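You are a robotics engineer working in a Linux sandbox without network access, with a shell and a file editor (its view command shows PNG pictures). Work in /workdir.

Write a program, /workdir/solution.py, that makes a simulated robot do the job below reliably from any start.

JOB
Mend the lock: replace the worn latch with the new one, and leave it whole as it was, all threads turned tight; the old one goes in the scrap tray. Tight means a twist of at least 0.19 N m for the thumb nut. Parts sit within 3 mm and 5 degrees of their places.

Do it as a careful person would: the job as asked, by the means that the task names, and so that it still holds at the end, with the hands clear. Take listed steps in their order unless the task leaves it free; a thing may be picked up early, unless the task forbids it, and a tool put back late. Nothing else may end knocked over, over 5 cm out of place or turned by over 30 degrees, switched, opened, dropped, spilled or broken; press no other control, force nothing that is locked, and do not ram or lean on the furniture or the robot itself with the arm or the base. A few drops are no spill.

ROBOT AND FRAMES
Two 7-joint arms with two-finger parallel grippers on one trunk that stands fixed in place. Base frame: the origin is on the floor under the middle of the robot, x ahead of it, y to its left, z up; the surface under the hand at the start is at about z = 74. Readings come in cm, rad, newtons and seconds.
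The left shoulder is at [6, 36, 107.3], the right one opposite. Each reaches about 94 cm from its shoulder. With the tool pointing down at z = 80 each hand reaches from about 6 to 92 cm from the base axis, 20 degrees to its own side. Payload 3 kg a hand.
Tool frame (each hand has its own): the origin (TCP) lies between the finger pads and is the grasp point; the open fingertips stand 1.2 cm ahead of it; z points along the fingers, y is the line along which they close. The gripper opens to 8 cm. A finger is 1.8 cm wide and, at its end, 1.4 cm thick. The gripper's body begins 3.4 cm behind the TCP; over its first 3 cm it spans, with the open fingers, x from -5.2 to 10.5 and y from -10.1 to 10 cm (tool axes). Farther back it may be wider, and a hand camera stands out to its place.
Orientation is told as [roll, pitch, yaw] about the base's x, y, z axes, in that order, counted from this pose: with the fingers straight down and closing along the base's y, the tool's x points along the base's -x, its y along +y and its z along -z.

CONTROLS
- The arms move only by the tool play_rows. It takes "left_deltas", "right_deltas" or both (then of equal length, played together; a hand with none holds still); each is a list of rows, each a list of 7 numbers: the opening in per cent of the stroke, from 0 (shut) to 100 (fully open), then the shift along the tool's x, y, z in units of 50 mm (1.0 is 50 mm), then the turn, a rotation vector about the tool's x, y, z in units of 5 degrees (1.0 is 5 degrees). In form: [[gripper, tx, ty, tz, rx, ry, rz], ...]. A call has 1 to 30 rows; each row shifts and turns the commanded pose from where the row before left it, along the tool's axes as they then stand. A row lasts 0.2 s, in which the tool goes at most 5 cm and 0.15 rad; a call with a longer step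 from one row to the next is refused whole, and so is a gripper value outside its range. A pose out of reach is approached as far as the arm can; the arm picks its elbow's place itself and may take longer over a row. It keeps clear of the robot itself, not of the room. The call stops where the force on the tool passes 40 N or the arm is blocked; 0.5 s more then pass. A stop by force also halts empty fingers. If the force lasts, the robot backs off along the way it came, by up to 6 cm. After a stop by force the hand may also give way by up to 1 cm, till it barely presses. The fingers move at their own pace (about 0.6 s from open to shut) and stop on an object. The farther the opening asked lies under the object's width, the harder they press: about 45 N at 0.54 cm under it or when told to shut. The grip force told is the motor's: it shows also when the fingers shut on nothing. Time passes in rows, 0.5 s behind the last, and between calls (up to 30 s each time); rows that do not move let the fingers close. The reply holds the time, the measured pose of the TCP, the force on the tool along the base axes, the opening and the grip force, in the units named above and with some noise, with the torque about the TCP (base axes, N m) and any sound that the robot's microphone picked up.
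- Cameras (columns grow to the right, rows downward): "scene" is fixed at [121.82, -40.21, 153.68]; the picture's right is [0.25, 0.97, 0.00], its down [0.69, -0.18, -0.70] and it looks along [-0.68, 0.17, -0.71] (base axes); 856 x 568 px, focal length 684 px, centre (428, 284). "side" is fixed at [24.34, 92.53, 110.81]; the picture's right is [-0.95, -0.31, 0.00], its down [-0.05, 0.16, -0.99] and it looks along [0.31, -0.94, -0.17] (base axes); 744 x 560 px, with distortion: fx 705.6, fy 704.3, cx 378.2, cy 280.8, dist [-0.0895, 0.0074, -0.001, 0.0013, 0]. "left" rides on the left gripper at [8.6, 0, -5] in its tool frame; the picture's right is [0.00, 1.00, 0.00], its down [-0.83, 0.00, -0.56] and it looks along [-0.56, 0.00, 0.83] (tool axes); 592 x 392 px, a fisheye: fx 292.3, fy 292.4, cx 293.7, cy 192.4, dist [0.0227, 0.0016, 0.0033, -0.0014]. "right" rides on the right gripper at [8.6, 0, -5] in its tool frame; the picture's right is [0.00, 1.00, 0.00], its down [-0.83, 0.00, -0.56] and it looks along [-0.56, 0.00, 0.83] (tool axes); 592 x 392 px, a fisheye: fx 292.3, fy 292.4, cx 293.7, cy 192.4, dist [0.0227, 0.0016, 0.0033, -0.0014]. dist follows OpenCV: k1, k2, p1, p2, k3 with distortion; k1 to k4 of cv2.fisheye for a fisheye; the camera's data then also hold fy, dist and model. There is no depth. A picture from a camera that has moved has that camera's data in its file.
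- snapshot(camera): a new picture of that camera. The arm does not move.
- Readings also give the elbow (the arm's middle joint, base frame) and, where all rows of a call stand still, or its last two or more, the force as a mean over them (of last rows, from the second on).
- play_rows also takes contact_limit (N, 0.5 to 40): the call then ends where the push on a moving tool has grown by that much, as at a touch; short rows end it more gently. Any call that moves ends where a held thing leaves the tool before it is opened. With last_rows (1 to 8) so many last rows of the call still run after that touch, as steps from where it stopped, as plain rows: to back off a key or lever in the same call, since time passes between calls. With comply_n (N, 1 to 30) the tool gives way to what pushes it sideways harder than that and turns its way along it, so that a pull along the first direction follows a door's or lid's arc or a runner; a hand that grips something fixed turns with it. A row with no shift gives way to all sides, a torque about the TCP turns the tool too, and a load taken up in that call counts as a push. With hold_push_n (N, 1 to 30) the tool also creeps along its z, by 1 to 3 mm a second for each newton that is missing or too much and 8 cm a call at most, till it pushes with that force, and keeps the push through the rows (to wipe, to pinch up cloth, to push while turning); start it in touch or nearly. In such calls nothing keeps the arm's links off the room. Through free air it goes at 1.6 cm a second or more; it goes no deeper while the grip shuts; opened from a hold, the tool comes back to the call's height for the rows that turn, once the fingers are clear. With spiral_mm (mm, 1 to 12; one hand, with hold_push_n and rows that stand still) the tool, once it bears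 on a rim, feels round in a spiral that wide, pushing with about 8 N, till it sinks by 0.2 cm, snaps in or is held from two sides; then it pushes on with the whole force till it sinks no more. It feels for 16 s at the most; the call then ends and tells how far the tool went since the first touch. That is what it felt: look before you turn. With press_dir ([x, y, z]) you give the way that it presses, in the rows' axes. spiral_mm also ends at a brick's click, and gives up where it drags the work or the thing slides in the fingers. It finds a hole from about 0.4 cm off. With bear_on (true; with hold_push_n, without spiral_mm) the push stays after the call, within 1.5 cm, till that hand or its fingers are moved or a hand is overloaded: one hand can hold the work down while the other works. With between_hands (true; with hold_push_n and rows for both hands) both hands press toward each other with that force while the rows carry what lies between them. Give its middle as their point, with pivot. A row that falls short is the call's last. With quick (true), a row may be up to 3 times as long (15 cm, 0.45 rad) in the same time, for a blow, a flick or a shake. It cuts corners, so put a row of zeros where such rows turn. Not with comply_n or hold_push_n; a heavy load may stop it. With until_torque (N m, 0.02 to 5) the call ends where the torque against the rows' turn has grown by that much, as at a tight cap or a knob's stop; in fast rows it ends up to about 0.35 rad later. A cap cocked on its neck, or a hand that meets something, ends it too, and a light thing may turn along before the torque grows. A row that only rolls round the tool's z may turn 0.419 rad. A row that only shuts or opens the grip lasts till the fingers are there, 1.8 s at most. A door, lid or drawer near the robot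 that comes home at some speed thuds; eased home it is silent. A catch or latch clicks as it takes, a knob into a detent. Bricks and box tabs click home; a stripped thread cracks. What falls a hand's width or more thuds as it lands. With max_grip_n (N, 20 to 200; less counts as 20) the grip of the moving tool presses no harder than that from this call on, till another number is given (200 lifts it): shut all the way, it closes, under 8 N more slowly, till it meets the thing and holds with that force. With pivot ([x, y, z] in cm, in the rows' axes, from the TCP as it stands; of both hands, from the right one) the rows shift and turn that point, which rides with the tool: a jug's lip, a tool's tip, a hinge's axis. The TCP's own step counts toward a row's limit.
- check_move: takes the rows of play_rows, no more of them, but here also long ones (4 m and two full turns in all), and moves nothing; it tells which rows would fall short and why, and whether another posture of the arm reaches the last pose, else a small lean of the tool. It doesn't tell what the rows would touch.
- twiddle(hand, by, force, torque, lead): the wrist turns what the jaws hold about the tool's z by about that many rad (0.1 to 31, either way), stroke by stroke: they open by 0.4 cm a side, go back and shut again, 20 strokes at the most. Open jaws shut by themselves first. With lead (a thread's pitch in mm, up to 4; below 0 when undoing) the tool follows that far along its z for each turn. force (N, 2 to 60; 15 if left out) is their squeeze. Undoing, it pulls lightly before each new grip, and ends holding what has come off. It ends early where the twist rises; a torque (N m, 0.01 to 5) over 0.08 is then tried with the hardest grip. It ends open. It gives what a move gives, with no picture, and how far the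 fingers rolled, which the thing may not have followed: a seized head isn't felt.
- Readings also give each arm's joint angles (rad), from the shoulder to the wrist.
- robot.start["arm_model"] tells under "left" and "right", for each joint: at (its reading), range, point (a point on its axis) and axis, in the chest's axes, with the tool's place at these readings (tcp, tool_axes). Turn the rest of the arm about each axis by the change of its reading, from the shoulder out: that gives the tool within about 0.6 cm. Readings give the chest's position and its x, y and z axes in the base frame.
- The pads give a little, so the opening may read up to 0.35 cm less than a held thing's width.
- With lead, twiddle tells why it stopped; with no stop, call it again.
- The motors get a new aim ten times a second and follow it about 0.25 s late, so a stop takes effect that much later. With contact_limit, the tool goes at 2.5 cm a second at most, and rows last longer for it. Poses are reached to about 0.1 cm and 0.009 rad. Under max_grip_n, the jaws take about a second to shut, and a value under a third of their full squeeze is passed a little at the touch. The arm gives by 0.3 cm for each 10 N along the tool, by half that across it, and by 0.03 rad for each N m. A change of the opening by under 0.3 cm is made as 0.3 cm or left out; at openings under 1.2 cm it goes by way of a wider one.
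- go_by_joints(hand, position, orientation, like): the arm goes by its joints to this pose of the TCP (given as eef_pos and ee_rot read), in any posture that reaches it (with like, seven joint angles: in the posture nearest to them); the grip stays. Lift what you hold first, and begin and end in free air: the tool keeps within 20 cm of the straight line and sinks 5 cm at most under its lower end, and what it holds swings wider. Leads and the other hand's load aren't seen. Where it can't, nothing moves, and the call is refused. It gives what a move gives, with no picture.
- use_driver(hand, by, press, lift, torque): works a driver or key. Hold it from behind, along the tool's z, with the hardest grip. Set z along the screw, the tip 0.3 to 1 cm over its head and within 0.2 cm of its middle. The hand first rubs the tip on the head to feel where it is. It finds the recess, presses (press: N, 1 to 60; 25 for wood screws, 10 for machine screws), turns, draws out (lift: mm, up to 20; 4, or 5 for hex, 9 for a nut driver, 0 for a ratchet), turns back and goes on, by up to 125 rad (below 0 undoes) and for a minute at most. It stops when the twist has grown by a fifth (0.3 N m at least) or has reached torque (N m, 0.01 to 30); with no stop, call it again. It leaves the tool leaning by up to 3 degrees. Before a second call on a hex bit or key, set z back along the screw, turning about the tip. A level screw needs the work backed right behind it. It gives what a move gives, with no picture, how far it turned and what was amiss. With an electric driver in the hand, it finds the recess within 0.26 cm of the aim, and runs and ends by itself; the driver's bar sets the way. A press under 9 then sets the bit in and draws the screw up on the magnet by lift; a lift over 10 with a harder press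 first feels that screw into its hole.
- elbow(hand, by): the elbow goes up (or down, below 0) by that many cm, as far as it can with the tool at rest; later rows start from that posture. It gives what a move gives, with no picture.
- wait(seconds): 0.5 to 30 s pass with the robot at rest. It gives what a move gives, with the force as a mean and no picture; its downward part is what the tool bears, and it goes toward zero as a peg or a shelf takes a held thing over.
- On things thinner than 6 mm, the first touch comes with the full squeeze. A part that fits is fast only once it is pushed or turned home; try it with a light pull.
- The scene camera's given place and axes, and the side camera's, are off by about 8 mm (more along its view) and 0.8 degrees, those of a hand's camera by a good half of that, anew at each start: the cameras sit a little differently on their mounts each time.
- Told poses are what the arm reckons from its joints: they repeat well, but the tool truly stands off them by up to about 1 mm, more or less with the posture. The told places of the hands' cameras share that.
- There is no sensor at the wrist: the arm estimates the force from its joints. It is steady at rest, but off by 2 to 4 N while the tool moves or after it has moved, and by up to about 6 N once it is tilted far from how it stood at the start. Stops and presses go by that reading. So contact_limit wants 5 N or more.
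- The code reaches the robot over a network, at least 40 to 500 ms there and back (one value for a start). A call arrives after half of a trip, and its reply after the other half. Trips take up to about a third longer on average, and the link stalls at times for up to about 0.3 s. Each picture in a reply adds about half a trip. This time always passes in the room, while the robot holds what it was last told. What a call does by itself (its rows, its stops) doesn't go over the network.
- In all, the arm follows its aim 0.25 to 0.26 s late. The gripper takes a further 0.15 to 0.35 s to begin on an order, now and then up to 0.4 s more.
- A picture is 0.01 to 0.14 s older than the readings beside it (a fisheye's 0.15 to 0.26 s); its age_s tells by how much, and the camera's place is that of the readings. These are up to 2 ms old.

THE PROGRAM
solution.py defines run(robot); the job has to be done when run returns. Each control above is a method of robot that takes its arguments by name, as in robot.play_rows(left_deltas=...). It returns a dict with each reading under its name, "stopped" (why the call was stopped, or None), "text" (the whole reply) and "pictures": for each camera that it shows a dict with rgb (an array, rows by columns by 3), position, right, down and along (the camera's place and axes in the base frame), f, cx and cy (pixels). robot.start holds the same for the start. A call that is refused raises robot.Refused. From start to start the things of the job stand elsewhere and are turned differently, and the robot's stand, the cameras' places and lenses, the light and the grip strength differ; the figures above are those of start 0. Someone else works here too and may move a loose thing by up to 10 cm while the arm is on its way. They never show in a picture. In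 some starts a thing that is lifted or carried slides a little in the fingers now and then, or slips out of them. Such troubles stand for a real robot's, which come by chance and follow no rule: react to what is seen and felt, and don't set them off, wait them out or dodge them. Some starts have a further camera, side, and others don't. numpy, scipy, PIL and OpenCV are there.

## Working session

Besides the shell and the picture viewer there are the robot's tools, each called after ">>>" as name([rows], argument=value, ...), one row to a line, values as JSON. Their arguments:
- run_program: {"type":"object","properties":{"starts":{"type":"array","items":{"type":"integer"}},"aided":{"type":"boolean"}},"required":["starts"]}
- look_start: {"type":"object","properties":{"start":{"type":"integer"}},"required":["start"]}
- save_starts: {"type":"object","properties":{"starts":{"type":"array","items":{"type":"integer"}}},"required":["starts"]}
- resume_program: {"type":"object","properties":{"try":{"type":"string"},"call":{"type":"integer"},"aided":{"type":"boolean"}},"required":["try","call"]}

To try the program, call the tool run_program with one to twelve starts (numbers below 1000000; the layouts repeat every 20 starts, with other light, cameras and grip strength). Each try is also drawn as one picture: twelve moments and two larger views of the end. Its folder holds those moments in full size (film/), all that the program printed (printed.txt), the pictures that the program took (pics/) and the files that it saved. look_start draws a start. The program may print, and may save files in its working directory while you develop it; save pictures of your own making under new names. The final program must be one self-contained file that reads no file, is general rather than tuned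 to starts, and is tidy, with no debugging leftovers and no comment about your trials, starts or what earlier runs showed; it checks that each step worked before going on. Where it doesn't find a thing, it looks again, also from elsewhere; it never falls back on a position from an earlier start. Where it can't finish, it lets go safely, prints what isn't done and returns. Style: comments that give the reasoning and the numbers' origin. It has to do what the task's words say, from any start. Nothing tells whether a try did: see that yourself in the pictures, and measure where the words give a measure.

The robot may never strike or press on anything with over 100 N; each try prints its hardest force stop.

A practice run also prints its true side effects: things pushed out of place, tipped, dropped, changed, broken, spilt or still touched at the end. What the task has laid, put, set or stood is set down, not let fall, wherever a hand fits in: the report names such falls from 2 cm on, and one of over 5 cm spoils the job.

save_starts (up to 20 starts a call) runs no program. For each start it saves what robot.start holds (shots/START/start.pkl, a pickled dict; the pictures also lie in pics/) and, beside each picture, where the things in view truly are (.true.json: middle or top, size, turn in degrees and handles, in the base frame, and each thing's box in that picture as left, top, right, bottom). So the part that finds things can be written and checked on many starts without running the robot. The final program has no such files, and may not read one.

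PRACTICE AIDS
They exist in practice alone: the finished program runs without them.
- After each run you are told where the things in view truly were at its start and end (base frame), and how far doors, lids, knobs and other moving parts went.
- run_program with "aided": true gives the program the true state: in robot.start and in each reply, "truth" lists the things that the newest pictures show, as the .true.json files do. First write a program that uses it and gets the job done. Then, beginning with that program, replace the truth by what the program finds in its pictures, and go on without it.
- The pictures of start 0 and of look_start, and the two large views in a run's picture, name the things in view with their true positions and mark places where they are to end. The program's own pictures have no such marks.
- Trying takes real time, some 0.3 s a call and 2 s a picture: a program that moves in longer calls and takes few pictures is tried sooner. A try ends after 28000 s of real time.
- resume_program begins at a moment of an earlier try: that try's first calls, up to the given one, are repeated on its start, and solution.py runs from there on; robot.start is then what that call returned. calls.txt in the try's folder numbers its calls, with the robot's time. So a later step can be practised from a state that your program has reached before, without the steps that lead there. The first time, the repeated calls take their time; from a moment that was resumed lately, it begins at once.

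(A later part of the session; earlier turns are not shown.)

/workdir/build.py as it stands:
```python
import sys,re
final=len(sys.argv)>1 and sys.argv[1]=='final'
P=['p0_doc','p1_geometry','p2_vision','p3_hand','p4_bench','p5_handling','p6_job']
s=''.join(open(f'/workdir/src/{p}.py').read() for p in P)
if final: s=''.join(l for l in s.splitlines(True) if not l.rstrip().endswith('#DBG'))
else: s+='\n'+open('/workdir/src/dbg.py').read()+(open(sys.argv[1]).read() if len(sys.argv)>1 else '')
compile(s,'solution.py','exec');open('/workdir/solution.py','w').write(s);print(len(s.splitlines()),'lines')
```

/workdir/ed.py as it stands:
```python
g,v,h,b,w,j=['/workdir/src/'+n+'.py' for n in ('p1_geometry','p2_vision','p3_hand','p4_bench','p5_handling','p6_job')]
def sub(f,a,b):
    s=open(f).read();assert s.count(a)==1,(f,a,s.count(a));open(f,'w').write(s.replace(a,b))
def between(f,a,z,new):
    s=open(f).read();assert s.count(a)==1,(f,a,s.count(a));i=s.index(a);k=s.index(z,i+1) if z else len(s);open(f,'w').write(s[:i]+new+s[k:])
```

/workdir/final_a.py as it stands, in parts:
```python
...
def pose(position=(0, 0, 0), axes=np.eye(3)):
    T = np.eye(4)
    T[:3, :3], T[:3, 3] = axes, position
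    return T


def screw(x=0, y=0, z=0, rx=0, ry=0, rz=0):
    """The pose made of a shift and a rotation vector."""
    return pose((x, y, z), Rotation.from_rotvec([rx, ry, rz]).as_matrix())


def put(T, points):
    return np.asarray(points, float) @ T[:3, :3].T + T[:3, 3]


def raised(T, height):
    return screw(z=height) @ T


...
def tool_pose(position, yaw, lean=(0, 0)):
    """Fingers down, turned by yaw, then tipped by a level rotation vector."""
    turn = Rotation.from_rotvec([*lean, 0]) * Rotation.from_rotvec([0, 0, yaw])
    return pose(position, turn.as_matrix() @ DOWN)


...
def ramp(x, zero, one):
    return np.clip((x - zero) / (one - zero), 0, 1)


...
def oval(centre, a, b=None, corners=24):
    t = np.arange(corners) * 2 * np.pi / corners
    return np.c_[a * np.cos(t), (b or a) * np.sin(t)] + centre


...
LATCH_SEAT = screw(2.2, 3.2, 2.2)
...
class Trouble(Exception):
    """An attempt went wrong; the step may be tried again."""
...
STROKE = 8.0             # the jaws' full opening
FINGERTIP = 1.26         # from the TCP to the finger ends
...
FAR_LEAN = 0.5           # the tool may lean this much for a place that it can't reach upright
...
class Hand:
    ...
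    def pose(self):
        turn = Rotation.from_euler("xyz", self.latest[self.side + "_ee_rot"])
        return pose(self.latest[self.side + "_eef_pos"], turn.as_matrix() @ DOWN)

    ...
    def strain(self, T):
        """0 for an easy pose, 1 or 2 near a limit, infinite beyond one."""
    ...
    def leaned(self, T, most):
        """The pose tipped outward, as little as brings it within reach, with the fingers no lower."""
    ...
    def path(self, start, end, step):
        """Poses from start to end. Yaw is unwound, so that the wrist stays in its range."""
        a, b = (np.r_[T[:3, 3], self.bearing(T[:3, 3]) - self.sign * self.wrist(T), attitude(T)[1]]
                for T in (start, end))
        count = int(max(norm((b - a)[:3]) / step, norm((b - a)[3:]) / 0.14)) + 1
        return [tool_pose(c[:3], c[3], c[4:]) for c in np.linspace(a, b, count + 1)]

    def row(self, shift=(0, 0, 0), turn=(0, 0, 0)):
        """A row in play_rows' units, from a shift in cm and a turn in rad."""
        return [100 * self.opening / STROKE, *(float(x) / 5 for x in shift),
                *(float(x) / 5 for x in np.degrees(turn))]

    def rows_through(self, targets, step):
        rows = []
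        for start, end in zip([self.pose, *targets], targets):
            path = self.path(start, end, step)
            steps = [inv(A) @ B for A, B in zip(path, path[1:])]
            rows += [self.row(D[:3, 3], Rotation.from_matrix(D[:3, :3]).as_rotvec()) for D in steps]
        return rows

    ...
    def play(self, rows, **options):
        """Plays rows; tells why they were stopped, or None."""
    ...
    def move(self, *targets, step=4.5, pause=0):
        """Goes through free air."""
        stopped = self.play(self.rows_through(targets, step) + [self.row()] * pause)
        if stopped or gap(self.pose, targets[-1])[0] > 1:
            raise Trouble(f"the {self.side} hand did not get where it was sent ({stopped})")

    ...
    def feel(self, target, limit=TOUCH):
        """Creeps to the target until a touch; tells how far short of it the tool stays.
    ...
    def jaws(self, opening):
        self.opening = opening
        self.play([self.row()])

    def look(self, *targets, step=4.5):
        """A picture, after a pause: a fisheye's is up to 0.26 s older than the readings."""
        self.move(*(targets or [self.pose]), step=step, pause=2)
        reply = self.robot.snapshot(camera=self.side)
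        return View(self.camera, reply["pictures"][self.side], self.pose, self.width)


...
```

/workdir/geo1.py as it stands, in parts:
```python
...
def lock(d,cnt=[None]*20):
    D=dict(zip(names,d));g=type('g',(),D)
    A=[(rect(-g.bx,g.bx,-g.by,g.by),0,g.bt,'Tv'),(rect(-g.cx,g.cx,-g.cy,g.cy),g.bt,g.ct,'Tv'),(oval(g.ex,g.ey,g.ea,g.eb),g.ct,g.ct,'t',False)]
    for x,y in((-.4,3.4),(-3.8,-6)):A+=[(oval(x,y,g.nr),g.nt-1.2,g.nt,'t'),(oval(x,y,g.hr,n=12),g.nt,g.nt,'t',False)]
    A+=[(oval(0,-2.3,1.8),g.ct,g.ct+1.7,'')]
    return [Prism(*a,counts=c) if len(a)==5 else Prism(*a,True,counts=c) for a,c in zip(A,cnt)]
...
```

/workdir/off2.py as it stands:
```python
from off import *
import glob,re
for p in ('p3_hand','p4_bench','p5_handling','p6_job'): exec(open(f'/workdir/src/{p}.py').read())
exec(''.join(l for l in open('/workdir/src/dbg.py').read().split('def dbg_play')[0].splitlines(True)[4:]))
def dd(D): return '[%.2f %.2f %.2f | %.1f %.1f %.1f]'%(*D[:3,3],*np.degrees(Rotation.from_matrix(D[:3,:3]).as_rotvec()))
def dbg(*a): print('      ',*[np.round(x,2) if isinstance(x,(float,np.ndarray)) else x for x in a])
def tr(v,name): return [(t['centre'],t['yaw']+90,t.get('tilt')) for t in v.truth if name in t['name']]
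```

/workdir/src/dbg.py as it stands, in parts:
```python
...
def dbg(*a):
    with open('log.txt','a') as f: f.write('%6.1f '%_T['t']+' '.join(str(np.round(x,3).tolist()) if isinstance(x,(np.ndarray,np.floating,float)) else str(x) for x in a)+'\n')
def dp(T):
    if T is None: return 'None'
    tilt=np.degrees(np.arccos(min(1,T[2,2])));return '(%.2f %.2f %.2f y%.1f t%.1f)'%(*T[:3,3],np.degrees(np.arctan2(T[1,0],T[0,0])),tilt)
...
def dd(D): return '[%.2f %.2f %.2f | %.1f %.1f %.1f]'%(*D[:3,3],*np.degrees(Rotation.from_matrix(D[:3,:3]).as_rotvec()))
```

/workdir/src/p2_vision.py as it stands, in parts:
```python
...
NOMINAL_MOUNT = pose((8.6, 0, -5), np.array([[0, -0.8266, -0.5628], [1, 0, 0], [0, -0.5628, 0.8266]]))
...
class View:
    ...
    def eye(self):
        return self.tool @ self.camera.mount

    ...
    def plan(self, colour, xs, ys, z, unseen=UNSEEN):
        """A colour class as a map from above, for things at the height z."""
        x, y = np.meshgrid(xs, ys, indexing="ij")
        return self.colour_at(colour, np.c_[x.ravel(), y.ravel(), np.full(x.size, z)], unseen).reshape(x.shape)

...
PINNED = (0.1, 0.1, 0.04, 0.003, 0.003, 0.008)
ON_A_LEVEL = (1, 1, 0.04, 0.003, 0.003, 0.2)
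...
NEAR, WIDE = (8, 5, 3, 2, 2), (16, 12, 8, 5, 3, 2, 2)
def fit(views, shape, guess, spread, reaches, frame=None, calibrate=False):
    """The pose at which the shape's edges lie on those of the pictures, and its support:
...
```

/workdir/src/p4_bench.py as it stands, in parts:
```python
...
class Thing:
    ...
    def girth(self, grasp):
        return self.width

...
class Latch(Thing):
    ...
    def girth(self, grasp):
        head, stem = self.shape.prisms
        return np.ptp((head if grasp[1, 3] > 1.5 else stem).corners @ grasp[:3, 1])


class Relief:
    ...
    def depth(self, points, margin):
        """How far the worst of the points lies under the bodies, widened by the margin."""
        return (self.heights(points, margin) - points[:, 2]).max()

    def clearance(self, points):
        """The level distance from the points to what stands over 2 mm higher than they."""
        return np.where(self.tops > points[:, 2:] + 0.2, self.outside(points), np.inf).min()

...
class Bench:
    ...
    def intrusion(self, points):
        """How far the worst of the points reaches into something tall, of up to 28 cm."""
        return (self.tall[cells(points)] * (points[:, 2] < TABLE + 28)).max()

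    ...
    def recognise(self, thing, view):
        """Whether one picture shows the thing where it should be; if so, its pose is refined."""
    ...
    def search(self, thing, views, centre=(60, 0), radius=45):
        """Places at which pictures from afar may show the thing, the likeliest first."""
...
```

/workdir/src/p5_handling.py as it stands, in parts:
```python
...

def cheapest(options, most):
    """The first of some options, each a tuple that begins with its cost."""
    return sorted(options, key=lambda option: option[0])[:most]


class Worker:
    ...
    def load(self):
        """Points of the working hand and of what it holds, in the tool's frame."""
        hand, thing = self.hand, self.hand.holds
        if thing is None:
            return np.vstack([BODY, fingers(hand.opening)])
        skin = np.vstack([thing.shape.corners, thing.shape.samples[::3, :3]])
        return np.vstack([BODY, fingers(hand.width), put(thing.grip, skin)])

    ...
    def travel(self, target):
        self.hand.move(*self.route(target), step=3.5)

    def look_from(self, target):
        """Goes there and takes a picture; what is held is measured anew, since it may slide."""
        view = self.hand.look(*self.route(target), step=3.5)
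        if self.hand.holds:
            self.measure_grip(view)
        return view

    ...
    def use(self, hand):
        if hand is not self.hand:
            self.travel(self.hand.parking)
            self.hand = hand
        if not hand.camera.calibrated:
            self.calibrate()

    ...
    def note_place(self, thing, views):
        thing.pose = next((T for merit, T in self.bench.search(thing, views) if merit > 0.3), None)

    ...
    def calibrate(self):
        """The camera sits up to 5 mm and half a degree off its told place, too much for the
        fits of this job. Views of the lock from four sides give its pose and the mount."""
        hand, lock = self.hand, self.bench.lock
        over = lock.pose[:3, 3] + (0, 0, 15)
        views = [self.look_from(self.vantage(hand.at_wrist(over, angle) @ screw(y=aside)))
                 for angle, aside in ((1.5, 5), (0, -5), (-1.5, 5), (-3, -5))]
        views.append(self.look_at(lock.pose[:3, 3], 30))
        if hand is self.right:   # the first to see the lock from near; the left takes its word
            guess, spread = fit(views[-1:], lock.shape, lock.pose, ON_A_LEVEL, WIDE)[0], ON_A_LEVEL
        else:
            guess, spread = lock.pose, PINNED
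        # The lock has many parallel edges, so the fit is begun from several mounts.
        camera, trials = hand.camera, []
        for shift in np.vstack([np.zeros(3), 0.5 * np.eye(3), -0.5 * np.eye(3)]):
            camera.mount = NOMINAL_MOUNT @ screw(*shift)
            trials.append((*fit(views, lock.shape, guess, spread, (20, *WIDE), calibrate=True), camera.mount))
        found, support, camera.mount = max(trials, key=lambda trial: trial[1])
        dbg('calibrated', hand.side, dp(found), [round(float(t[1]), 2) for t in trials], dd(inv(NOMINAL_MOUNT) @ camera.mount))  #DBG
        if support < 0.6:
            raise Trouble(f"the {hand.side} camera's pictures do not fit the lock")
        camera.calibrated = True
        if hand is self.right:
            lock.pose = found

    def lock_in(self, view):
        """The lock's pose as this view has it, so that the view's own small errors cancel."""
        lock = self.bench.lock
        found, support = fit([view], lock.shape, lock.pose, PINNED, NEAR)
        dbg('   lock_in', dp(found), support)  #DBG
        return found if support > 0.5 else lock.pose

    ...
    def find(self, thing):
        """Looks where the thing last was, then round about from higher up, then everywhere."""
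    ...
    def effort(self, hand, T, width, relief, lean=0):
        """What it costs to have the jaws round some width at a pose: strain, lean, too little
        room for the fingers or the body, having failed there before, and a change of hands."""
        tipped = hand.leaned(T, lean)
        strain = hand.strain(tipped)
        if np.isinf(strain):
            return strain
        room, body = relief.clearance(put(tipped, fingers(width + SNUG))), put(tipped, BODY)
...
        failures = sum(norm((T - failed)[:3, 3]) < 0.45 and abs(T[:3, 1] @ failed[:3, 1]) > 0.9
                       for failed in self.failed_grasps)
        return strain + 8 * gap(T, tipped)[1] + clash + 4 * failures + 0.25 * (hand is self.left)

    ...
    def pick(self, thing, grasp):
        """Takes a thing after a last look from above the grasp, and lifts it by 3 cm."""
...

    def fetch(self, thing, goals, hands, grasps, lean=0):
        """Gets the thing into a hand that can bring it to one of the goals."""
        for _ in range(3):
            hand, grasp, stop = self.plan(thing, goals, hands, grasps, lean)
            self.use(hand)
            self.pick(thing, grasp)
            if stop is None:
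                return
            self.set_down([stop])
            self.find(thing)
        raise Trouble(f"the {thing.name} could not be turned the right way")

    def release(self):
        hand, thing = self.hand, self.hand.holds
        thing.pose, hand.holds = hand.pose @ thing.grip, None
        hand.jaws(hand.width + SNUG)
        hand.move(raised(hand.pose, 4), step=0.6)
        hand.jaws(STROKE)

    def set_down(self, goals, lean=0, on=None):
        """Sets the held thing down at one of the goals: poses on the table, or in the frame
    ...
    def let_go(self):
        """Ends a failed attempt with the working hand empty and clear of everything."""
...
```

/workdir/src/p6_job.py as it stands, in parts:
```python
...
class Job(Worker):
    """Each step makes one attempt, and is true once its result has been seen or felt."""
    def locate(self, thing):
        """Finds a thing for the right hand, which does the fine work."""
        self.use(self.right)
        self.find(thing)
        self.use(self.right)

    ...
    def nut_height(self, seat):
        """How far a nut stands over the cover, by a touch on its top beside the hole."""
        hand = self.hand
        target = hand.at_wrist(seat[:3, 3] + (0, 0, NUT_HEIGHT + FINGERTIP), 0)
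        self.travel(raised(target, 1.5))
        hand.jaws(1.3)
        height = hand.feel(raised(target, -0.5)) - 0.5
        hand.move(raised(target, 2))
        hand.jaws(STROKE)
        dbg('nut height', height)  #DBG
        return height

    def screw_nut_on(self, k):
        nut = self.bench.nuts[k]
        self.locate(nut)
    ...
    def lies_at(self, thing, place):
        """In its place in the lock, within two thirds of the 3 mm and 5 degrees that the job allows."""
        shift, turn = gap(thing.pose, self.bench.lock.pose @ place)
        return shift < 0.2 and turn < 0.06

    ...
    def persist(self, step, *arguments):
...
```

View /workdir/v/a.png

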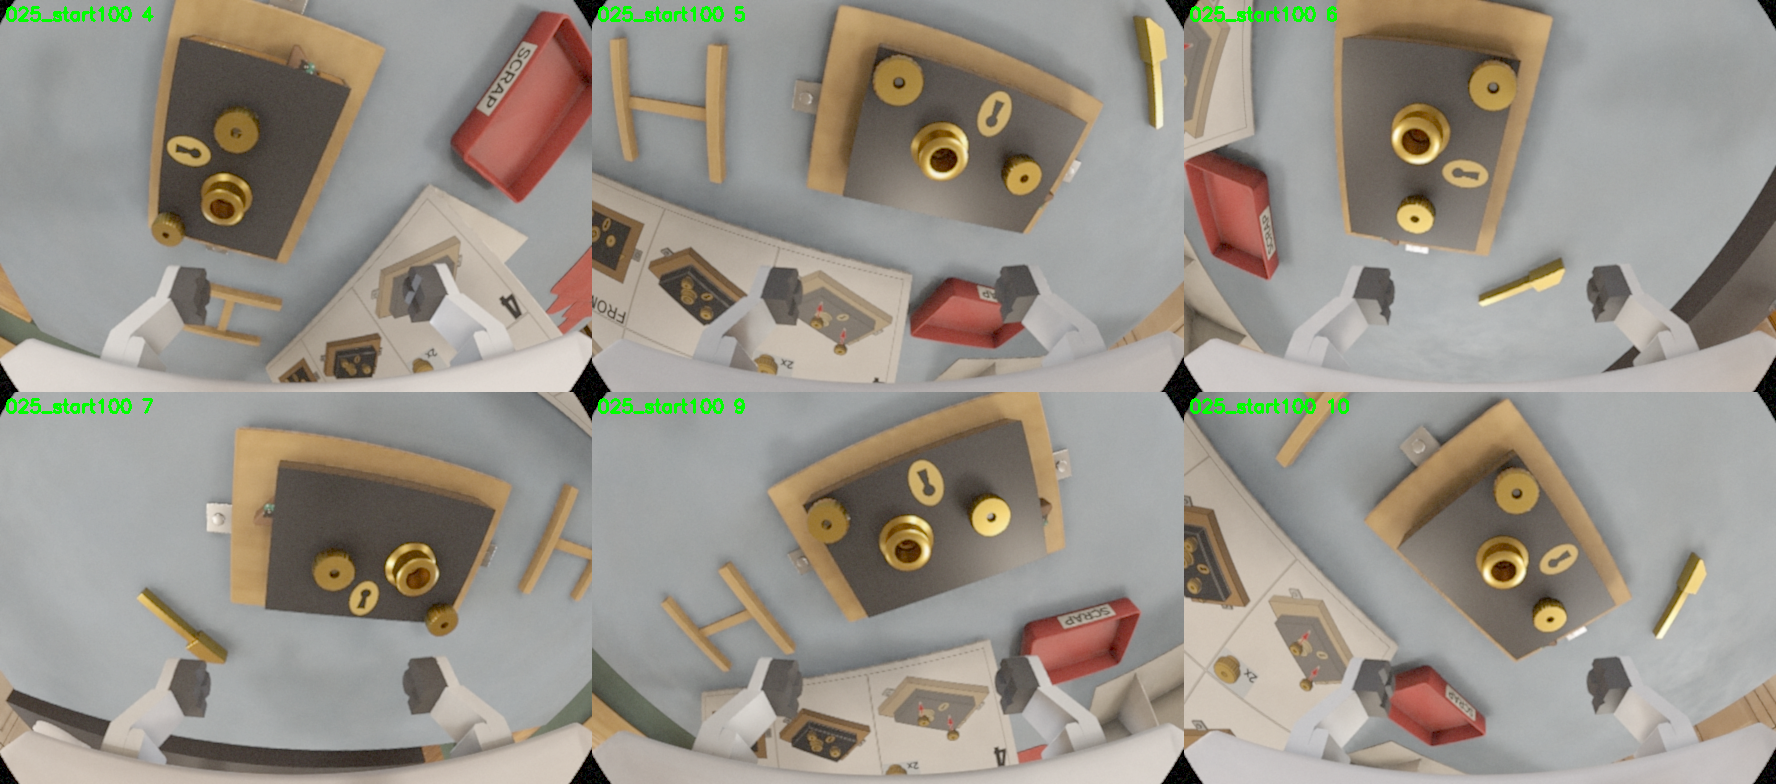

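```bash
cd /workdir && grep -h "calibrated right" runs/0{19,20,21,22,23,25}*/log.txt | sed 's/.*) \[//; s/\].*//' | python3 -c "
import sys
print(sorted(max(map(float,l.split(','))) for l in sys.stdin))"; grep -h "calibrated left" runs/0{19,20,21,22,23,25}*/log.txt | sed 's/.*) \[//; s/\].*//' | python3 -c "
import sys
print(sorted(max(map(float,l.split(','))) for l in sys.stdin))"
cat > t13.py <<'EOF'
from off2 import *
for d in sys.argv[1:]:
    vs=[look(d,k) for k in range(4)];B=Bench()
    for th in (B.lock,):
        print(d[5:],[(round(float(m),2),dp(T)) for m,T in B.search(th,vs)[:4]])
EOF
python3 t13.py runs/025_start10*
```

```text
[0.62, 0.87, 0.87, 0.88, 0.88, 0.88, 0.89, 0.89, 0.89, 0.89, 0.9, 0.9, 0.9, 0.9, 0.9, 0.9, 0.9, 0.9, 0.9, 0.91, 0.91, 0.91, 0.91, 0.91, 0.91, 0.91, 0.91, 0.91, 0.92, 0.92, 0.92, 0.92, 0.92, 0.92, 0.92, 0.92, 0.93, 0.93, 0.94]
[0.55, 0.56, 0.79, 0.81, 0.82, 0.82, 0.82, 0.82, 0.83, 0.83, 0.83, 0.83, 0.83, 0.85, 0.86, 0.86, 0.87, 0.88, 0.88, 0.88, 0.89, 0.89, 0.9, 0.91, 0.91, 0.91]
025_start100 [(0.4, '(64.37 -20.77 74.00 y179.9 t0.0)'), (0.37, '(63.57 -20.60 74.00 y-0.5 t0.0)'), (0.33, '(63.68 -20.17 74.00 y-0.0 t0.0)'), (0.27, '(63.49 -20.96 74.00 y-0.3 t0.0)')]
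025_start101 [(0.73, '(58.71 -11.17 73.98 y-0.7 t0.1)'), (0.65, '(59.42 -10.73 73.98 y0.4 t0.0)'), (0.45, '(58.78 -11.47 73.98 y-1.1 t0.0)'), (0.42, '(59.24 -10.58 73.99 y0.1 t0.0)')]
025_start102 [(0.73, '(59.17 -11.54 73.98 y0.3 t0.0)'), (0.63, '(59.49 -11.38 74.02 y-0.2 t0.0)'), (0.62, '(59.34 -11.17 74.01 y-0.1 t0.0)'), (0.59, '(59.21 -11.56 73.99 y0.5 t0.0)')]
025_start104 [(0.67, '(58.36 -11.26 73.98 y-0.3 t0.1)'), (0.51, '(58.37 -11.27 73.99 y-0.3 t0.0)'), (0.44, '(58.72 -11.75 74.00 y0.6 t0.0)'), (0.34, '(58.59 -10.97 74.00 y0.6 t0.0)')]
025_start105 [(0.9, '(63.90 -16.17 73.98 y0.2 t0.0)'), (0.71, '(63.87 -15.99 73.98 y0.1 t0.0)'), (0.61, '(64.25 -15.50 73.99 y1.2 t0.0)'), (0.42, '(64.25 -15.36 73.99 y0.5 t0.0)')]
025_start108 [(0.78, '(59.57 -11.54 73.99 y-0.5 t0.1)'), (0.72, '(59.73 -11.68 74.00 y-0.4 t0.0)'), (0.48, '(59.29 -10.70 73.99 y0.1 t0.0)'), (0.36, '(58.93 -10.41 74.00 y-0.1 t0.0)')]
025_start109 [(0.74, '(64.37 -16.34 74.00 y0.1 t0.0)'), (0.61, '(64.44 -15.38 73.98 y-0.8 t0.0)'), (0.5, '(64.56 -16.37 73.99 y0.0 t0.0)'), (0.44, '(64.73 -15.56 74.00 y0.0 t0.0)')]
```

```bash
cd /workdir && cat > t13.py <<'EOF'
from off2 import *
import os
from multiprocessing import Pool
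def job(d):
    vs=[look(d,k) for k in range(4)];B=Bench();o=[]
    tt=[t for v in vs for t in v.truth or []]
    for th,n in ((B.lock,'lock cover'),(B.tray,'scrap tray'),(B.rest,'cover rest'),(B.new,'new latch')):
        c=[t['centre'] for t in tt if t['name']==n]
        if not c: o.append('   -  ');continue
        F=B.search(th,vs);ok=[norm(T[:2,3]-c[0][:2])<3 for m,T in F]
        o.append('%.2f/%.2f'%(max([m for (m,T),k in zip(F,ok) if k]+[0]),max([m for (m,T),k in zip(F,ok) if not k]+[0])))
    return d[5:].ljust(13)+'  '.join(o)
D={}
for d in sorted(glob.glob('runs/0[12]*_start*')):
    if os.path.exists(d+'/look003.pk') and d[5:8]>='013':D[d.split('start')[1]]=d
with Pool(2) as p:
    for l in p.imap(job,D.values()):print(l)
EOF
OMP_NUM_THREADS=1 python3 t13.py
```

```text
017_start1   0.70/0.00  0.89/0.39  0.82/0.13  0.91/0.43
017_start0   0.63/0.00  0.97/0.26  0.61/0.14  0.91/0.49
015_start14  0.55/0.00  0.62/0.33  0.70/0.14  0.91/0.42
018_start12  0.58/0.00  0.76/0.19  0.90/0.17  0.85/0.42
017_start2   0.65/0.00  0.95/0.36  0.71/0.13  0.99/0.44
017_start5   0.91/0.00  0.96/0.35  0.93/0.15  0.93/0.48
017_start8   0.68/0.00  0.86/0.29  0.83/0.12  0.95/0.33
017_start10  0.76/0.00  0.93/0.22  0.82/0.15  0.99/0.40
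018_start11  0.71/0.00  0.97/0.29  0.77/0.23  0.87/0.42
017_start3   0.80/0.00  0.95/0.14  0.76/0.08  0.97/0.36
017_start4   0.53/0.00  0.99/0.20  0.79/0.12  0.97/0.35
017_start6   0.85/0.00  0.86/0.27  0.91/0.11  0.91/0.36
017_start7   0.80/0.00  0.86/0.20  0.89/0.14  0.99/0.49
017_start9   0.86/0.00  0.98/0.27  0.92/0.16  0.93/0.43
018_start13  0.57/0.00  0.96/0.28  0.71/0.11  0.99/0.41
018_start15  0.75/0.00  0.99/0.32  0.82/0.17  0.99/0.46
018_start16  0.80/0.00  0.96/0.46  0.80/0.14  0.96/0.34
018_start17  0.63/0.00  0.64/0.17  0.89/0.10  0.89/0.36
018_start18  0.73/0.00  0.99/0.33  0.87/0.13  0.99/0.36
018_start19  0.68/0.00  0.97/0.30  0.79/0.11  0.99/0.30
019_start22  0.61/0.00  0.82/0.33  0.75/0.12  0.87/0.41
019_start24  0.74/0.00  0.97/0.34  0.83/0.10  0.99/0.38
019_start25  0.88/0.00  0.94/0.22  0.87/0.15  0.94/0.37
019_start29  0.71/0.00  0.96/0.25  0.66/0.17  0.93/0.43
019_start32  0.62/0.00  0.68/0.33  0.75/0.21  0.90/0.49
019_start33  0.73/0.00  0.96/0.27  0.80/0.11  0.96/0.35
019_start34  0.63/0.00  0.90/0.33  0.78/0.17  0.93/0.45
019_start35  0.79/0.00  0.93/0.26  0.86/0.20  0.98/0.46
019_start36  0.76/0.00  0.90/0.45  0.85/0.13  0.92/0.44
019_start37  0.59/0.00  0.96/0.30  0.78/0.12  0.92/0.49
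019_start38  0.74/0.00  0.78/0.30  0.89/0.14  0.97/0.32
019_start39  0.73/0.00  0.83/0.36  0.84/0.13  0.99/0.35
021_start40  0.84/0.00  0.93/0.28  0.87/0.22  0.96/0.49
023_start43  0.74/0.00  0.89/0.27  0.78/0.16  0.88/0.40
023_start41  0.63/0.00  0.95/0.28  0.81/0.11  0.91/0.40
023_start46  0.91/0.00  0.93/0.28  0.78/0.11  0.95/0.36
023_start47  0.81/0.00  0.94/0.24  0.94/0.18  0.97/0.46
023_start48  0.56/0.00  0.81/0.37  0.70/0.15  0.87/0.46
023_start50  0.69/0.00  0.88/0.28  0.81/0.11  0.83/0.39
023_start51  0.73/0.00  0.65/0.49  0.85/0.20  0.83/0.39
023_start52  0.78/0.00  0.91/0.30  0.89/0.16  0.96/0.45
025_start100 0.40/0.00  0.61/0.27  0.68/0.12  0.86/0.45
025_start101 0.73/0.00  0.82/0.36  0.82/0.11  0.93/0.35
025_start102 0.73/0.00  0.91/0.31  0.89/0.12  1.00/0.46
025_start104 0.67/0.00  0.80/0.33  0.73/0.14  0.91/0.38
025_start105 0.90/0.00  0.80/0.16  0.91/0.16  0.88/0.40
025_start108 0.78/0.00  0.84/0.28  0.87/0.11  0.96/0.41
025_start109 0.74/0.00  0.94/0.34  0.82/0.19  0.92/0.44
```

```bash
cd /workdir && python3 - <<'EOF'
from ed import *
between(w,"        if hand is self.right:   # the first to see","    def lock_in",'''        if hand is self.right:   # the first to see the lock from near, and to tell its two ends apart
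            guess, spread = fit(views[-1:], lock.shape, lock.pose, ON_A_LEVEL, WIDE)[0], ON_A_LEVEL
            guesses = [guess, guess @ screw(rz=np.pi)]
        else:
            guesses, spread = [lock.pose], PINNED
        # The lock has many parallel edges, so the fit is begun from several mounts.
        camera, trials = hand.camera, []
        for guess, shift in itertools.product(guesses, [np.zeros(3), *0.5 * np.eye(3), *-0.5 * np.eye(3)]):
            camera.mount = NOMINAL_MOUNT @ screw(*shift)
            trials.append((*fit(views, lock.shape, guess, spread, (20, *WIDE), calibrate=True), camera.mount))
        found, support, mount = max(trials, key=lambda trial: trial[1])
        dbg('calibrated', hand.side, dp(found), [round(float(t[1]), 2) for t in trials], dd(inv(NOMINAL_MOUNT) @ mount))  #DBG
        camera.calibrated = support > 0.7   # block and case alone give about 0.6
        camera.mount = mount if camera.calibrated else NOMINAL_MOUNT
        if not camera.calibrated:
            raise Trouble(f"the {hand.side} camera's pictures do not fit the lock")
        if hand is self.right:
            lock.pose = found

''')
sub(w,"if merit > 0.3), None)","if merit > 0.2), None)")
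EOF
n=$(grep -n -m1 "STEP put the worn" runs/025_start104/log.txt | cut -d: -f1); sed -n "$n,\$p" runs/025_start104/log.txt | sed '/STEP fit/,$d' | sed -n '12,110p' | sed 's/new l.*worn/worn/; s/ el .* j [-0-9. ]*//' | cut -c1-190
```

```text
 440.2    expected worn latch (61.16 -7.90 76.21 y0.1 t0.0) 0.764
 440.2    flat (61.16 -7.90 76.21 y0.1 t0.0) 0.764
 440.2 plan worn latch (61.16 -7.90 76.21 y0.1 t0.0) cost 1.009 left [0.00 -1.40 1.45 | -0.0 -0.0 -90.0] stop None
 448.2   #235 r 20  [39.97, -49.99, 106.07] [-0.003, 0.004, -0.002] F [1.0, -0.7, -0.6] tz 0.19 w 8.0 0.1
 454.2   #236 l 26  [55.47, -7.41, 88.94] [0.0, -0.002, 0.771] F [-0.4, 0.6, 0.4] tz 0.08 w 8.0 0.1
 454.2   #237 LOOK 33 worn [61.2, -7.8, 77.0] y0.0 t0 scrap[70.0, 12.3, 75.5] y25.0 t0 cover[62.0, -35.5, 74.6] y0.0 t0
 458.3   #238 l 15  [55.74, -14.7, 88.97] [0.002, 0.002, -0.719] F [-0.1, 0.8, 0.0] tz 0.14 w 8.0 0.0
 458.3   #239 LOOK 34 worn [61.2, -7.8, 77.0] y0.0 t0 cover[62.0, -35.5, 74.6] y0.0 t0 scrap[70.0, 12.3, 75.5] y25.0 t0
 462.5   #240 l 15  [62.89, -14.12, 88.97] [-0.002, -0.003, -2.234] F [0.1, -0.6, 0.7] tz 0.06 w 8.0 0.2
 462.5   #241 LOOK 35 worn [61.2, -7.8, 77.0] y0.0 t0 cover[62.0, -35.5, 74.6] y0.0 t0 scrap[70.0, 12.3, 75.5] y25.0 t0
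 466.7   #242 l 15  [61.72, -6.82, 88.93] [0.002, 0.005, 2.564] F [-0.6, -1.0, -0.6] tz 0.05 w 8.0 0.1
 466.7   #243 LOOK 36 worn [61.2, -7.8, 77.0] y0.0 t0 scrap[70.0, 12.3, 75.5] y25.0 t0 cover[62.0, -35.5, 74.6] y0.0 t0
 473.0   #244 l 26  [51.51, -4.32, 103.99] [-0.002, 0.0, -0.728] F [1.1, 0.3, -0.1] tz 0.11 w 8.0 0.1
 473.0   #245 LOOK 37 worn [61.2, -7.8, 77.0] y0.0 t0 scrap[70.0, 12.3, 75.5] y25.0 t0 cover[62.0, -35.5, 74.6] y0.0 t0
 473.0 calibrated left (58.91 -11.12 73.98 y-0.1 t0.1) [0.82, 0.82, 0.82, 0.82, 0.82, 0.82, 0.82] [0.06 0.04 0.19 | -0.6 0.0 -0.3]
 477.2   #246 l 1  [51.51, -4.32, 103.98] [-0.002, 0.0, -0.728] F [1.0, 0.3, 0.0] tz 0.1 w 8.0 0.1
 480.4   #247 l 12  [61.19, -9.22, 84.65] [0.002, 0.002, -1.565] F [0.1, -0.4, 0.7] tz 0.12 w 8.0 0.0
 480.4   #248 LOOK 38 worn [61.2, -7.8, 77.0] y0.0 t0 scrap[70.0, 12.3, 75.5] y25.0 t0 cover[62.0, -35.5, 74.6] y0.0 t0
 480.4    recognise worn latch (61.13 -7.95 76.21 y-0.3 t0.0) 0.867
 482.3   #249 l 1  [61.19, -9.22, 84.65] [0.002, 0.002, -1.565] F [0.0, -0.4, 0.7] tz 0.13 w 1.74 0.1
 483.6   #250 l 3  [61.04, -9.34, 80.11] [0.0, 0.003, -1.576] F [-0.7, -0.4, 0.2] tz 0.17 w 1.74 0.0
 484.6   #251 l 1  [61.23, -9.24, 80.22] [-0.003, -0.003, -1.574] F [-1.1, -0.1, -0.2] tz -0.01 w 1.74 0.0
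 485.5   #252 l 1  [61.09, -9.29, 80.19] [0.0, 0.0, -1.581] F [-0.4, -0.1, 0.3] tz 0.13 w 1.74 0.0
 488.8   #253 l 13 {'contact_limit': 6} [61.06, -9.27, 77.69] [0.0, 0.0, -1.581] F [-0.6, -0.1, 1.7] tz 0.2 w 1.74 0.0
 489.8   #254 l 1  [61.13, -9.33, 77.69] [-0.002, 0.0, -1.573] F [-0.5, -0.4, 0.1] tz 0.14 w 1.74 0.1
 491.1   #255 l 1  [61.13, -9.33, 77.67] [-0.002, 0.002, -1.573] F [-0.4, -0.5, 0.1] tz 0.13 w 0.96 42.1
 493.4   #256 l 8 {'contact_limit': 20} [61.1, -9.32, 80.61] [-0.002, 0.0, -1.573] F [-1.0, 0.2, -1.4] tz 0.0 w 0.96 42.2
 495.3   #257 l 12  [66.34, 1.81, 81.27] [0.0, -0.002, -1.194] F [-0.5, 0.5, -0.3] tz 0.03 w 0.0 29.8STOP stopped in row 6 (left hand): the held thing left the tool; the commanded pose is no
 495.3 TROUBLE the worn latch slipped out of the fingers
 496.6   #258 l 1  [66.33, 1.82, 81.26] [0.0, 0.0, -1.196] F [-0.6, -0.3, -0.9] tz 0.11 w 0.61 0.0
 497.9   #259 l 3  [66.34, 1.78, 83.04] [0.0, -0.002, -1.194] F [-1.0, 0.2, -0.6] tz -0.06 w 0.61 0.1
 499.7   #260 l 1  [66.35, 1.78, 83.04] [0.0, 0.0, -1.194] F [-1.1, 0.2, -0.6] tz -0.06 w 7.95 0.1
 503.4   #261 l 15  [69.41, 12.14, 86.41] [0.0, 0.003, 0.246] F [-0.4, -0.6, 0.3] tz 0.1 w 7.95 0.1
 503.4   #262 LOOK 39 worn [66.6, -0.1, 74.7] y13.0 t176 scrap[70.0, 12.3, 75.5] y25.0 t0 cover[62.0, -35.5, 74.6] y0.0 t0
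 507.4   #263 l 14  [69.73, 12.69, 86.55] [0.0, -0.002, -1.056] F [-0.1, 0.2, 0.4] tz 0.01 w 7.95 0.1
 507.4   #264 LOOK 40 worn [66.6, -0.1, 74.7] y13.0 t176 scrap[70.0, 12.3, 75.5] y25.0 t0 cover[62.0, -35.5, 74.6] y0.0 t0
 507.4    expected scrap tray (69.92 12.09 74.05 y24.5 t0.7) 0.759
 507.4    flat (69.91 12.07 74.01 y24.5 t0.0) 0.721
 511.4   #265 l 13  [65.32, 3.06, 91.59] [0.0, 0.0, 0.096] F [0.5, 0.2, 0.2] tz 0.02 w 7.95 0.0
 511.4   #266 LOOK 41 worn [66.6, -0.1, 74.7] y13.0 t176 scrap[70.0, 12.3, 75.5] y25.0 t0 cover[62.0, -35.5, 74.6] y0.0 t0
 515.3   #267 l 14  [65.6, 3.55, 91.54] [0.005, 0.0, -1.203] F [-0.2, -0.8, 0.8] tz 0.15 w 7.95 0.0
 515.3   #268 LOOK 42 worn [66.6, -0.1, 74.7] y13.0 t176 scrap[70.0, 12.3, 75.5] y25.0 t0 cover[62.0, -35.5, 74.6] y0.0 t0
 515.3    expected worn latch (65.42 3.47 76.20 y13.7 t0.0) 0.249
 515.3    searched worn latch (66.44 -0.28 75.66 y-167.4 t174.1) 0.859
 515.3    flat (66.29 -0.19 76.20 y11.5 t0.0) 0.301
 533.3   #269 l 14  [65.95, -0.21, 85.84] [-0.003, 0.007, 0.056] F [0.1, 0.0, 0.5] tz 0.21 w 7.95 0.1
 533.3   #270 LOOK 43 worn [66.6, -0.1, 74.7] y13.0 t176 scrap[70.0, 12.3, 75.5] y25.0 t0 cover[62.0, -35.5, 74.6] y0.0 t0
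 537.2   #271 l 14  [66.36, 0.24, 85.83] [0.007, 0.003, -1.232] F [-0.4, 1.0, 0.7] tz 0.14 w 7.95 0.0
 537.2   #272 LOOK 44 worn [66.6, -0.1, 74.7] y13.0 t176 scrap[70.0, 12.3, 75.5] y25.0 t0 cover[62.0, -35.5, 74.6] y0.0 t0
 537.2    expected worn latch (66.50 -0.27 75.50 y-167.5 t175.7) 0.909
 537.2    flat (66.36 -0.34 76.20 y10.7 t0.0) 0.15
 537.2 plan worn latch (66.50 -0.27 75.50 y-167.5 t175.7) cost 9.167 left [-0.00 -0.60 -0.35 | -127.3 127.3 -0.0] stop None
 548.2   #273 l 1  [66.36, 0.24, 85.84] [0.007, 0.003, -1.232] F [-0.3, 1.0, 0.8] tz 0.14 w 7.95 0.1
 550.2   #274 l 6  [66.66, -0.84, 82.83] [-0.002, 0.071, -1.349] F [-0.5, 0.1, 0.6] tz 0.03 w 7.95 0.1
 550.2   #275 LOOK 45 worn [66.6, -0.1, 74.7] y13.0 t176 scrap[70.0, 12.3, 75.5] y25.0 t0 cover[62.0, -35.5, 74.6] y0.0 t0
 550.2    recognise worn latch (66.51 -0.27 75.51 y-167.3 t175.7) 0.901
 552.1   #276 l 1  [66.66, -0.85, 82.84] [-0.002, 0.07, -1.349] F [-0.5, 0.1, 0.7] tz 0.03 w 1.68 0.0
 553.4   #277 l 3  [66.62, -1.12, 78.29] [0.002, 0.066, -1.349] F [0.2, 1.1, -0.2] tz 0.21 w 1.68 0.0
 554.3   #278 l 1  [66.73, -0.98, 78.3] [0.002, 0.064, -1.349] F [-0.7, 0.4, -0.6] tz 0.19 w 1.68 0.0
 556.9   #279 l 13 {'contact_limit': 6} [66.74, -0.91, 77.08] [-0.005, 0.072, -1.349] F [0.4, 1.4, 0.4] tz 0.06 w 1.68 0.1STOP stopped in row 9 (left hand): the force on the tool changed by 
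 558.3   #280 l 7 {'contact_limit': 6} [66.74, -0.91, 77.08] [-0.004, 0.072, -1.349] F [0.6, 0.6, 0.3] tz 0.14 w 1.68 0.1STOP stopped in row 3 (left hand): the force on the tool changed by a
 558.3 TROUBLE the worn latch gave the fingers no hold
 559.6   #281 l 1  [66.74, -0.92, 77.08] [-0.004, 0.072, -1.349] F [0.3, 0.9, 0.4] tz 0.14 w 2.38 0.0
 562.3   #282 l 10  [66.75, -0.87, 83.02] [-0.004, 0.072, -1.349] F [-1.2, 0.0, -1.0] tz 0.0 w 2.38 0.1
 564.0   #283 l 1  [66.75, -0.89, 83.03] [-0.004, 0.072, -1.349] F [-1.4, -0.1, -0.9] tz 0.0 w 8.0 0.0
 568.0   #284 l 16  [69.44, 11.89, 86.49] [-0.001, -0.003, 0.243] F [0.1, -0.4, 0.9] tz 0.1 w 8.0 0.0
 568.0   #285 LOOK 46 worn [66.6, -0.1, 74.7] y13.0 t176 scrap[70.0, 12.3, 75.5] y25.0 t0 cover[62.0, -35.5, 74.6] y0.0 t0
 572.0   #286 l 14  [69.69, 12.52, 86.49] [-0.002, 0.002, -1.057] F [1.0, 0.7, 0.0] tz 0.05 w 8.0 0.1
 572.0   #287 LOOK 47 worn [66.6, -0.1, 74.7] y13.0 t176 scrap[70.0, 12.3, 75.5] y25.0 t0 cover[62.0, -35.5, 74.6] y0.0 t0
 572.0    expected scrap tray (69.90 12.10 74.02 y24.8 t0.0) 0.749
 572.0    searched scrap tray (69.90 12.10 74.02 y24.8 t0.0) 0.749
 572.0    flat (69.90 12.10 74.02 y24.8 t0.0) 0.749
 576.3   #288 l 12  [65.92, -0.23, 85.66] [-0.002, -0.005, 0.054] F [-0.6, 0.4, -0.4] tz 0.03 w 8.0 0.1
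 576.3   #289 LOOK 48 worn [66.6, -0.1, 74.7] y13.0 t176 scrap[70.0, 12.3, 75.5] y25.0 t0 cover[62.0, -35.5, 74.6] y0.0 t0
 580.3   #290 l 14  [66.45, 0.29, 85.71] [0.002, 0.002, -1.236] F [0.2, -0.1, 0.0] tz 0.1 w 8.0 0.1
 580.3   #291 LOOK 49 worn [66.6, -0.1, 74.7] y13.0 t176 scrap[70.0, 12.3, 75.5] y25.0 t0 cover[62.0, -35.5, 74.6] y0.0 t0
 580.3    expected worn latch (66.50 -0.28 75.47 y-167.4 t175.9) 0.919
 580.3    flat (66.33 -0.37 76.20 y10.0 t0.0) 0.143
 580.3 plan worn latch (66.50 -0.28 75.47 y-167.4 t175.9) cost 8.674 left [0.00 2.60 -0.28 | -127.3 127.3 -0.0] stop None
 591.7   #292 l 1  [66.45, 0.29, 85.71] [0.002, 0.002, -1.236] F [0.2, 0.0, 0.0] tz 0.09 w 8.0 0.2
 593.6   #293 l 6  [65.83, 2.2, 82.95] [-0.004, 0.068, -1.349] F [-0.7, -0.3, -1.3] tz 0.1 w 8.0 0.1
 593.6   #294 LOOK 50 worn [66.6, -0.1, 74.7] y13.0 t176 scrap[70.0, 12.3, 75.5] y25.0 t0 cover[62.0, -35.5, 74.6] y0.0 t0
 593.6    recognise worn latch (66.52 -0.35 75.48 y-167.4 t175.9) 0.901
 595.5   #295 l 1  [65.83, 2.2, 82.95] [-0.004, 0.068, -1.349] F [-0.6, -0.2, -1.4] tz 0.1 w 2.67 0.1
 596.8   #296 l 3  [66.02, 2.04, 78.37] [-0.004, 0.068, -1.349] F [-0.3, 0.7, 0.3] tz 0.24 w 2.67 0.0
 597.8   #297 l 1  [66.05, 2.1, 78.51] [0.004, 0.075, -1.358] F [0.2, -0.5, 0.2] tz 0.22 w 2.67 0.0
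 598.7   #298 l 1  [65.99, 2.0, 78.38] [-0.003, 0.069, -1.349] F [-0.9, 0.5, 0.8] tz 0.18 w 2.67 0.0
 600.4   #299 l 13 {'contact_limit': 6} [65.99, 2.13, 78.07] [0.003, 0.068, -1.347] F [-0.6, 0.2, 0.2] tz 0.14 w 2.67 0.2STOP stopped in row 5 (left hand): the force on the tool changed by a
 603.3   #300 l 11 {'contact_limit': 6} [65.93, 2.19, 76.05] [-0.002, 0.073, -1.356] F [0.2, 0.0, -0.2] tz 0.12 w 2.67 0.0
 604.2   #301 l 1  [65.91, 2.19, 76.0] [0.0, 0.075, -1.348] F [-0.8, -0.5, 1.2] tz 0.19 w 2.64 0.2
 605.1   #302 l 1  [65.96, 2.31, 75.87] [0.0, 0.063, -1.347] F [0.6, 0.1, 0.7] tz 0.17 w 2.67 0.0
 606.1   #303 l 1  [65.91, 2.3, 75.85] [-0.002, 0.072, -1.352] F [-0.4, 1.0, -0.1] tz 0.12 w 2.67 0.0
 607.2   #304 l 1  [65.9, 2.25, 75.88] [-0.002, 0.07, -1.352] F [-1.0, 1.1, -0.3] tz 0.02 w 1.97 42.4
 609.5   #305 l 8 {'contact_limit': 20} [65.92, 2.29, 78.9] [-0.002, 0.072, -1.352] F [-0.4, 0.6, -2.6] tz 0.01 w 1.97 41.1
 610.9   #306 l 9  [66.96, 6.67, 81.17] [0.005, 0.045, -1.274] F [0.3, -0.5, 0.5] tz 0.08 w 0.0 32.8STOP stopped in row 3 (left hand): the held thing left the tool; the commanded pose is now
 610.9 TROUBLE the worn latch slipped out of the fingers
 612.5   #307 l 1  [66.97, 6.71, 81.15] [0.005, 0.047, -1.274] F [0.8, -0.4, 0.4] tz 0.08 w 0.61 0.1
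 614.1   #308 l 4  [66.96, 6.61, 83.03] [0.005, 0.047, -1.274] F [-0.3, -0.7, -1.3] tz -0.11 w 0.61 0.0
 615.6   #309 l 1  [66.96, 6.6, 83.02] [0.005, 0.047, -1.274] F [-0.3, -0.6, -1.2] tz -0.1 w 8.0 0.0
```

```bash
cd /workdir && python3 - <<'EOF'
from ed import *
between(w,"    def fetch(self","    def release(self",'''    def drag(self, thing):
        """Slides a thing 4 cm toward the open, with the shut fingertips pressed on its top."""
        hand, relief = self.hand, self.bench.relief(thing)
        skin = put(thing.pose, thing.shape.samples[:, :3])
        way = max(np.c_[oval((0, 0), 1, corners=16), np.zeros(16)],
                  key=lambda way: sum(np.clip(relief.clearance(skin + k * way), -1, 3) for k in (1, 2, 3, 4)))
        top = max((put(thing.pose, solid.corners) for solid in thing.solids), key=lambda part: part[:, 2].max())
        tcp = (*(top.mean(0) + 0.4 * way)[:2], top[:, 2].max() + FINGERTIP)
        start = min((hand.leaned(tool_pose(tcp, yaw), FAR_LEAN) for yaw in np.arange(16) * np.pi / 8),
                    key=lambda T: self.effort(hand, T, 0, relief))
        dbg('drag', thing.name, way, dp(start))  #DBG
        self.travel(raised(start, 3))
        hand.jaws(0)
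        hand.feel(raised(start, -1.5))
        hand.play(hand.rows_through([pose(4 * way) @ hand.pose], 0.3), hold_push_n=8, contact_limit=20)
        hand.move(raised(hand.pose, 4), step=1)
        hand.jaws(STROKE)

    def make_room_and_pick(self, thing, grasp):
        """Picks the thing up, unless even the best grasp has no room for the fingers or has
        failed twice; then it is only dragged elsewhere. Tells whether it is in the hand."""
        if self.effort(self.hand, thing.squared @ grasp, thing.girth(grasp), self.bench.relief(thing)) < CLASH:
            self.pick(thing, grasp)
        else:
            self.drag(thing)
        return self.hand.holds is thing

    def fetch(self, thing, goals, hands, grasps, lean=0):
        """Gets the thing into a hand that can bring it to one of the goals."""
        for _ in range(3):
            hand, grasp, stop = self.plan(thing, goals, hands, grasps, lean)
            self.use(hand)
            self.pick(thing, grasp)
            if stop is None:
                return
            self.set_down([stop])
            self.find(thing)
        raise Trouble(f"the {thing.name} could not be turned the right way")

''')
between(w,"    def make_room_and_pick","    def fetch(self","")
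sub(w,'''        hand.jaws(STROKE)
        if not bench.recognise(thing, self.look_from(raised(planned, 7))):''','''        hand.jaws(STROKE)
        # Even the best grasp may have no room for the fingers, or have failed twice.
        if self.effort(hand, planned, girth, bench.relief(thing)) > CLASH:
            self.drag(thing)
            raise Trouble(f"the {thing.name} lay too tight for the fingers and was dragged out")
        if not bench.recognise(thing, self.look_from(raised(planned, 7))):''')
sub(w,'''        clash = (8 * ramp(room, 0.2, -0.05) + 0.5 * ramp(room, 1.5, 0.2)
                 + 8 * ramp(relief.depth(body, 1), -0.1, 0.4) + 3 * self.bench.intrusion(body))
''','''        clash = (CLASH * (ramp(room, 0.2, -0.05) + ramp(relief.depth(body, 1), -0.1, 0.4))
                 + 0.5 * ramp(room, 1.5, 0.2) + 3 * self.bench.intrusion(body))
''')
sub(w,"clash + 4 * failures","clash + CLASH / 2 * failures")
sub(w,"def cheapest(options, most):","CLASH = 8   # what a collision costs in a plan; a joint near its limit costs 1\n\n\ndef cheapest(options, most):")
EOF
cat > x_drop.py <<'EOF'

def _do(self):
    b=self.bench;R=np.random.default_rng(int(abs(sum(self.right.robot.start['right_eef_pos']))*1000)+SEED)
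    for s in [(self.look_over,),(self.take_nut_off,0),(self.take_nut_off,1),(self.take_cover_off,),(self.scrap_worn_latch,),(self.fit_new_latch,)]: self.persist(*s)
    res=[]
    def drop():
        self.locate(b.new)
        if not self.lies_at(b.new,LATCH_SEAT): return True
        self.fetch(b.new,[b.lock.pose@LATCH_SEAT],[self.right],b.new.grasps[:1]);h=self.hand
        while True:
            G=b.lock.pose@screw(R.uniform(-10,10),R.uniform(-5,15),0,rz=R.normal(0,.2 if R.random()<.6 else .8));T=G@inv(b.new.grip)
            T=raised(T,max(b.relief(b.new).depth(put(T,self.load()),2.2)+1.8,R.uniform(3,7)))
            if h.strain(T)<1.5:break
        self.travel(T);b.new.pose=h.pose@b.new.grip;h.holds=None;h.opening=2
        d=R.normal(0,1.2,2);h.play([h.row((*d,0))]*3);h.jaws(0);dbg('DROP',dp(b.new.pose));self.let_go()
        return True
    for n in range(N):
        self.failed_grasps=[];self.persist(drop);t0=_T['t']
        try:self.persist(self.fit_new_latch)
        except Stuck: res.append('STUCK');break
        res.append(int(_T['t']-t0));dbg('RECOVERED',res[-1])
    _print(res)
_print=print;print=lambda *a:None
Job.do=_do;SEED=0;N=10
EOF
python3 build.py x_drop.py
```

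```text
1764 lines
```

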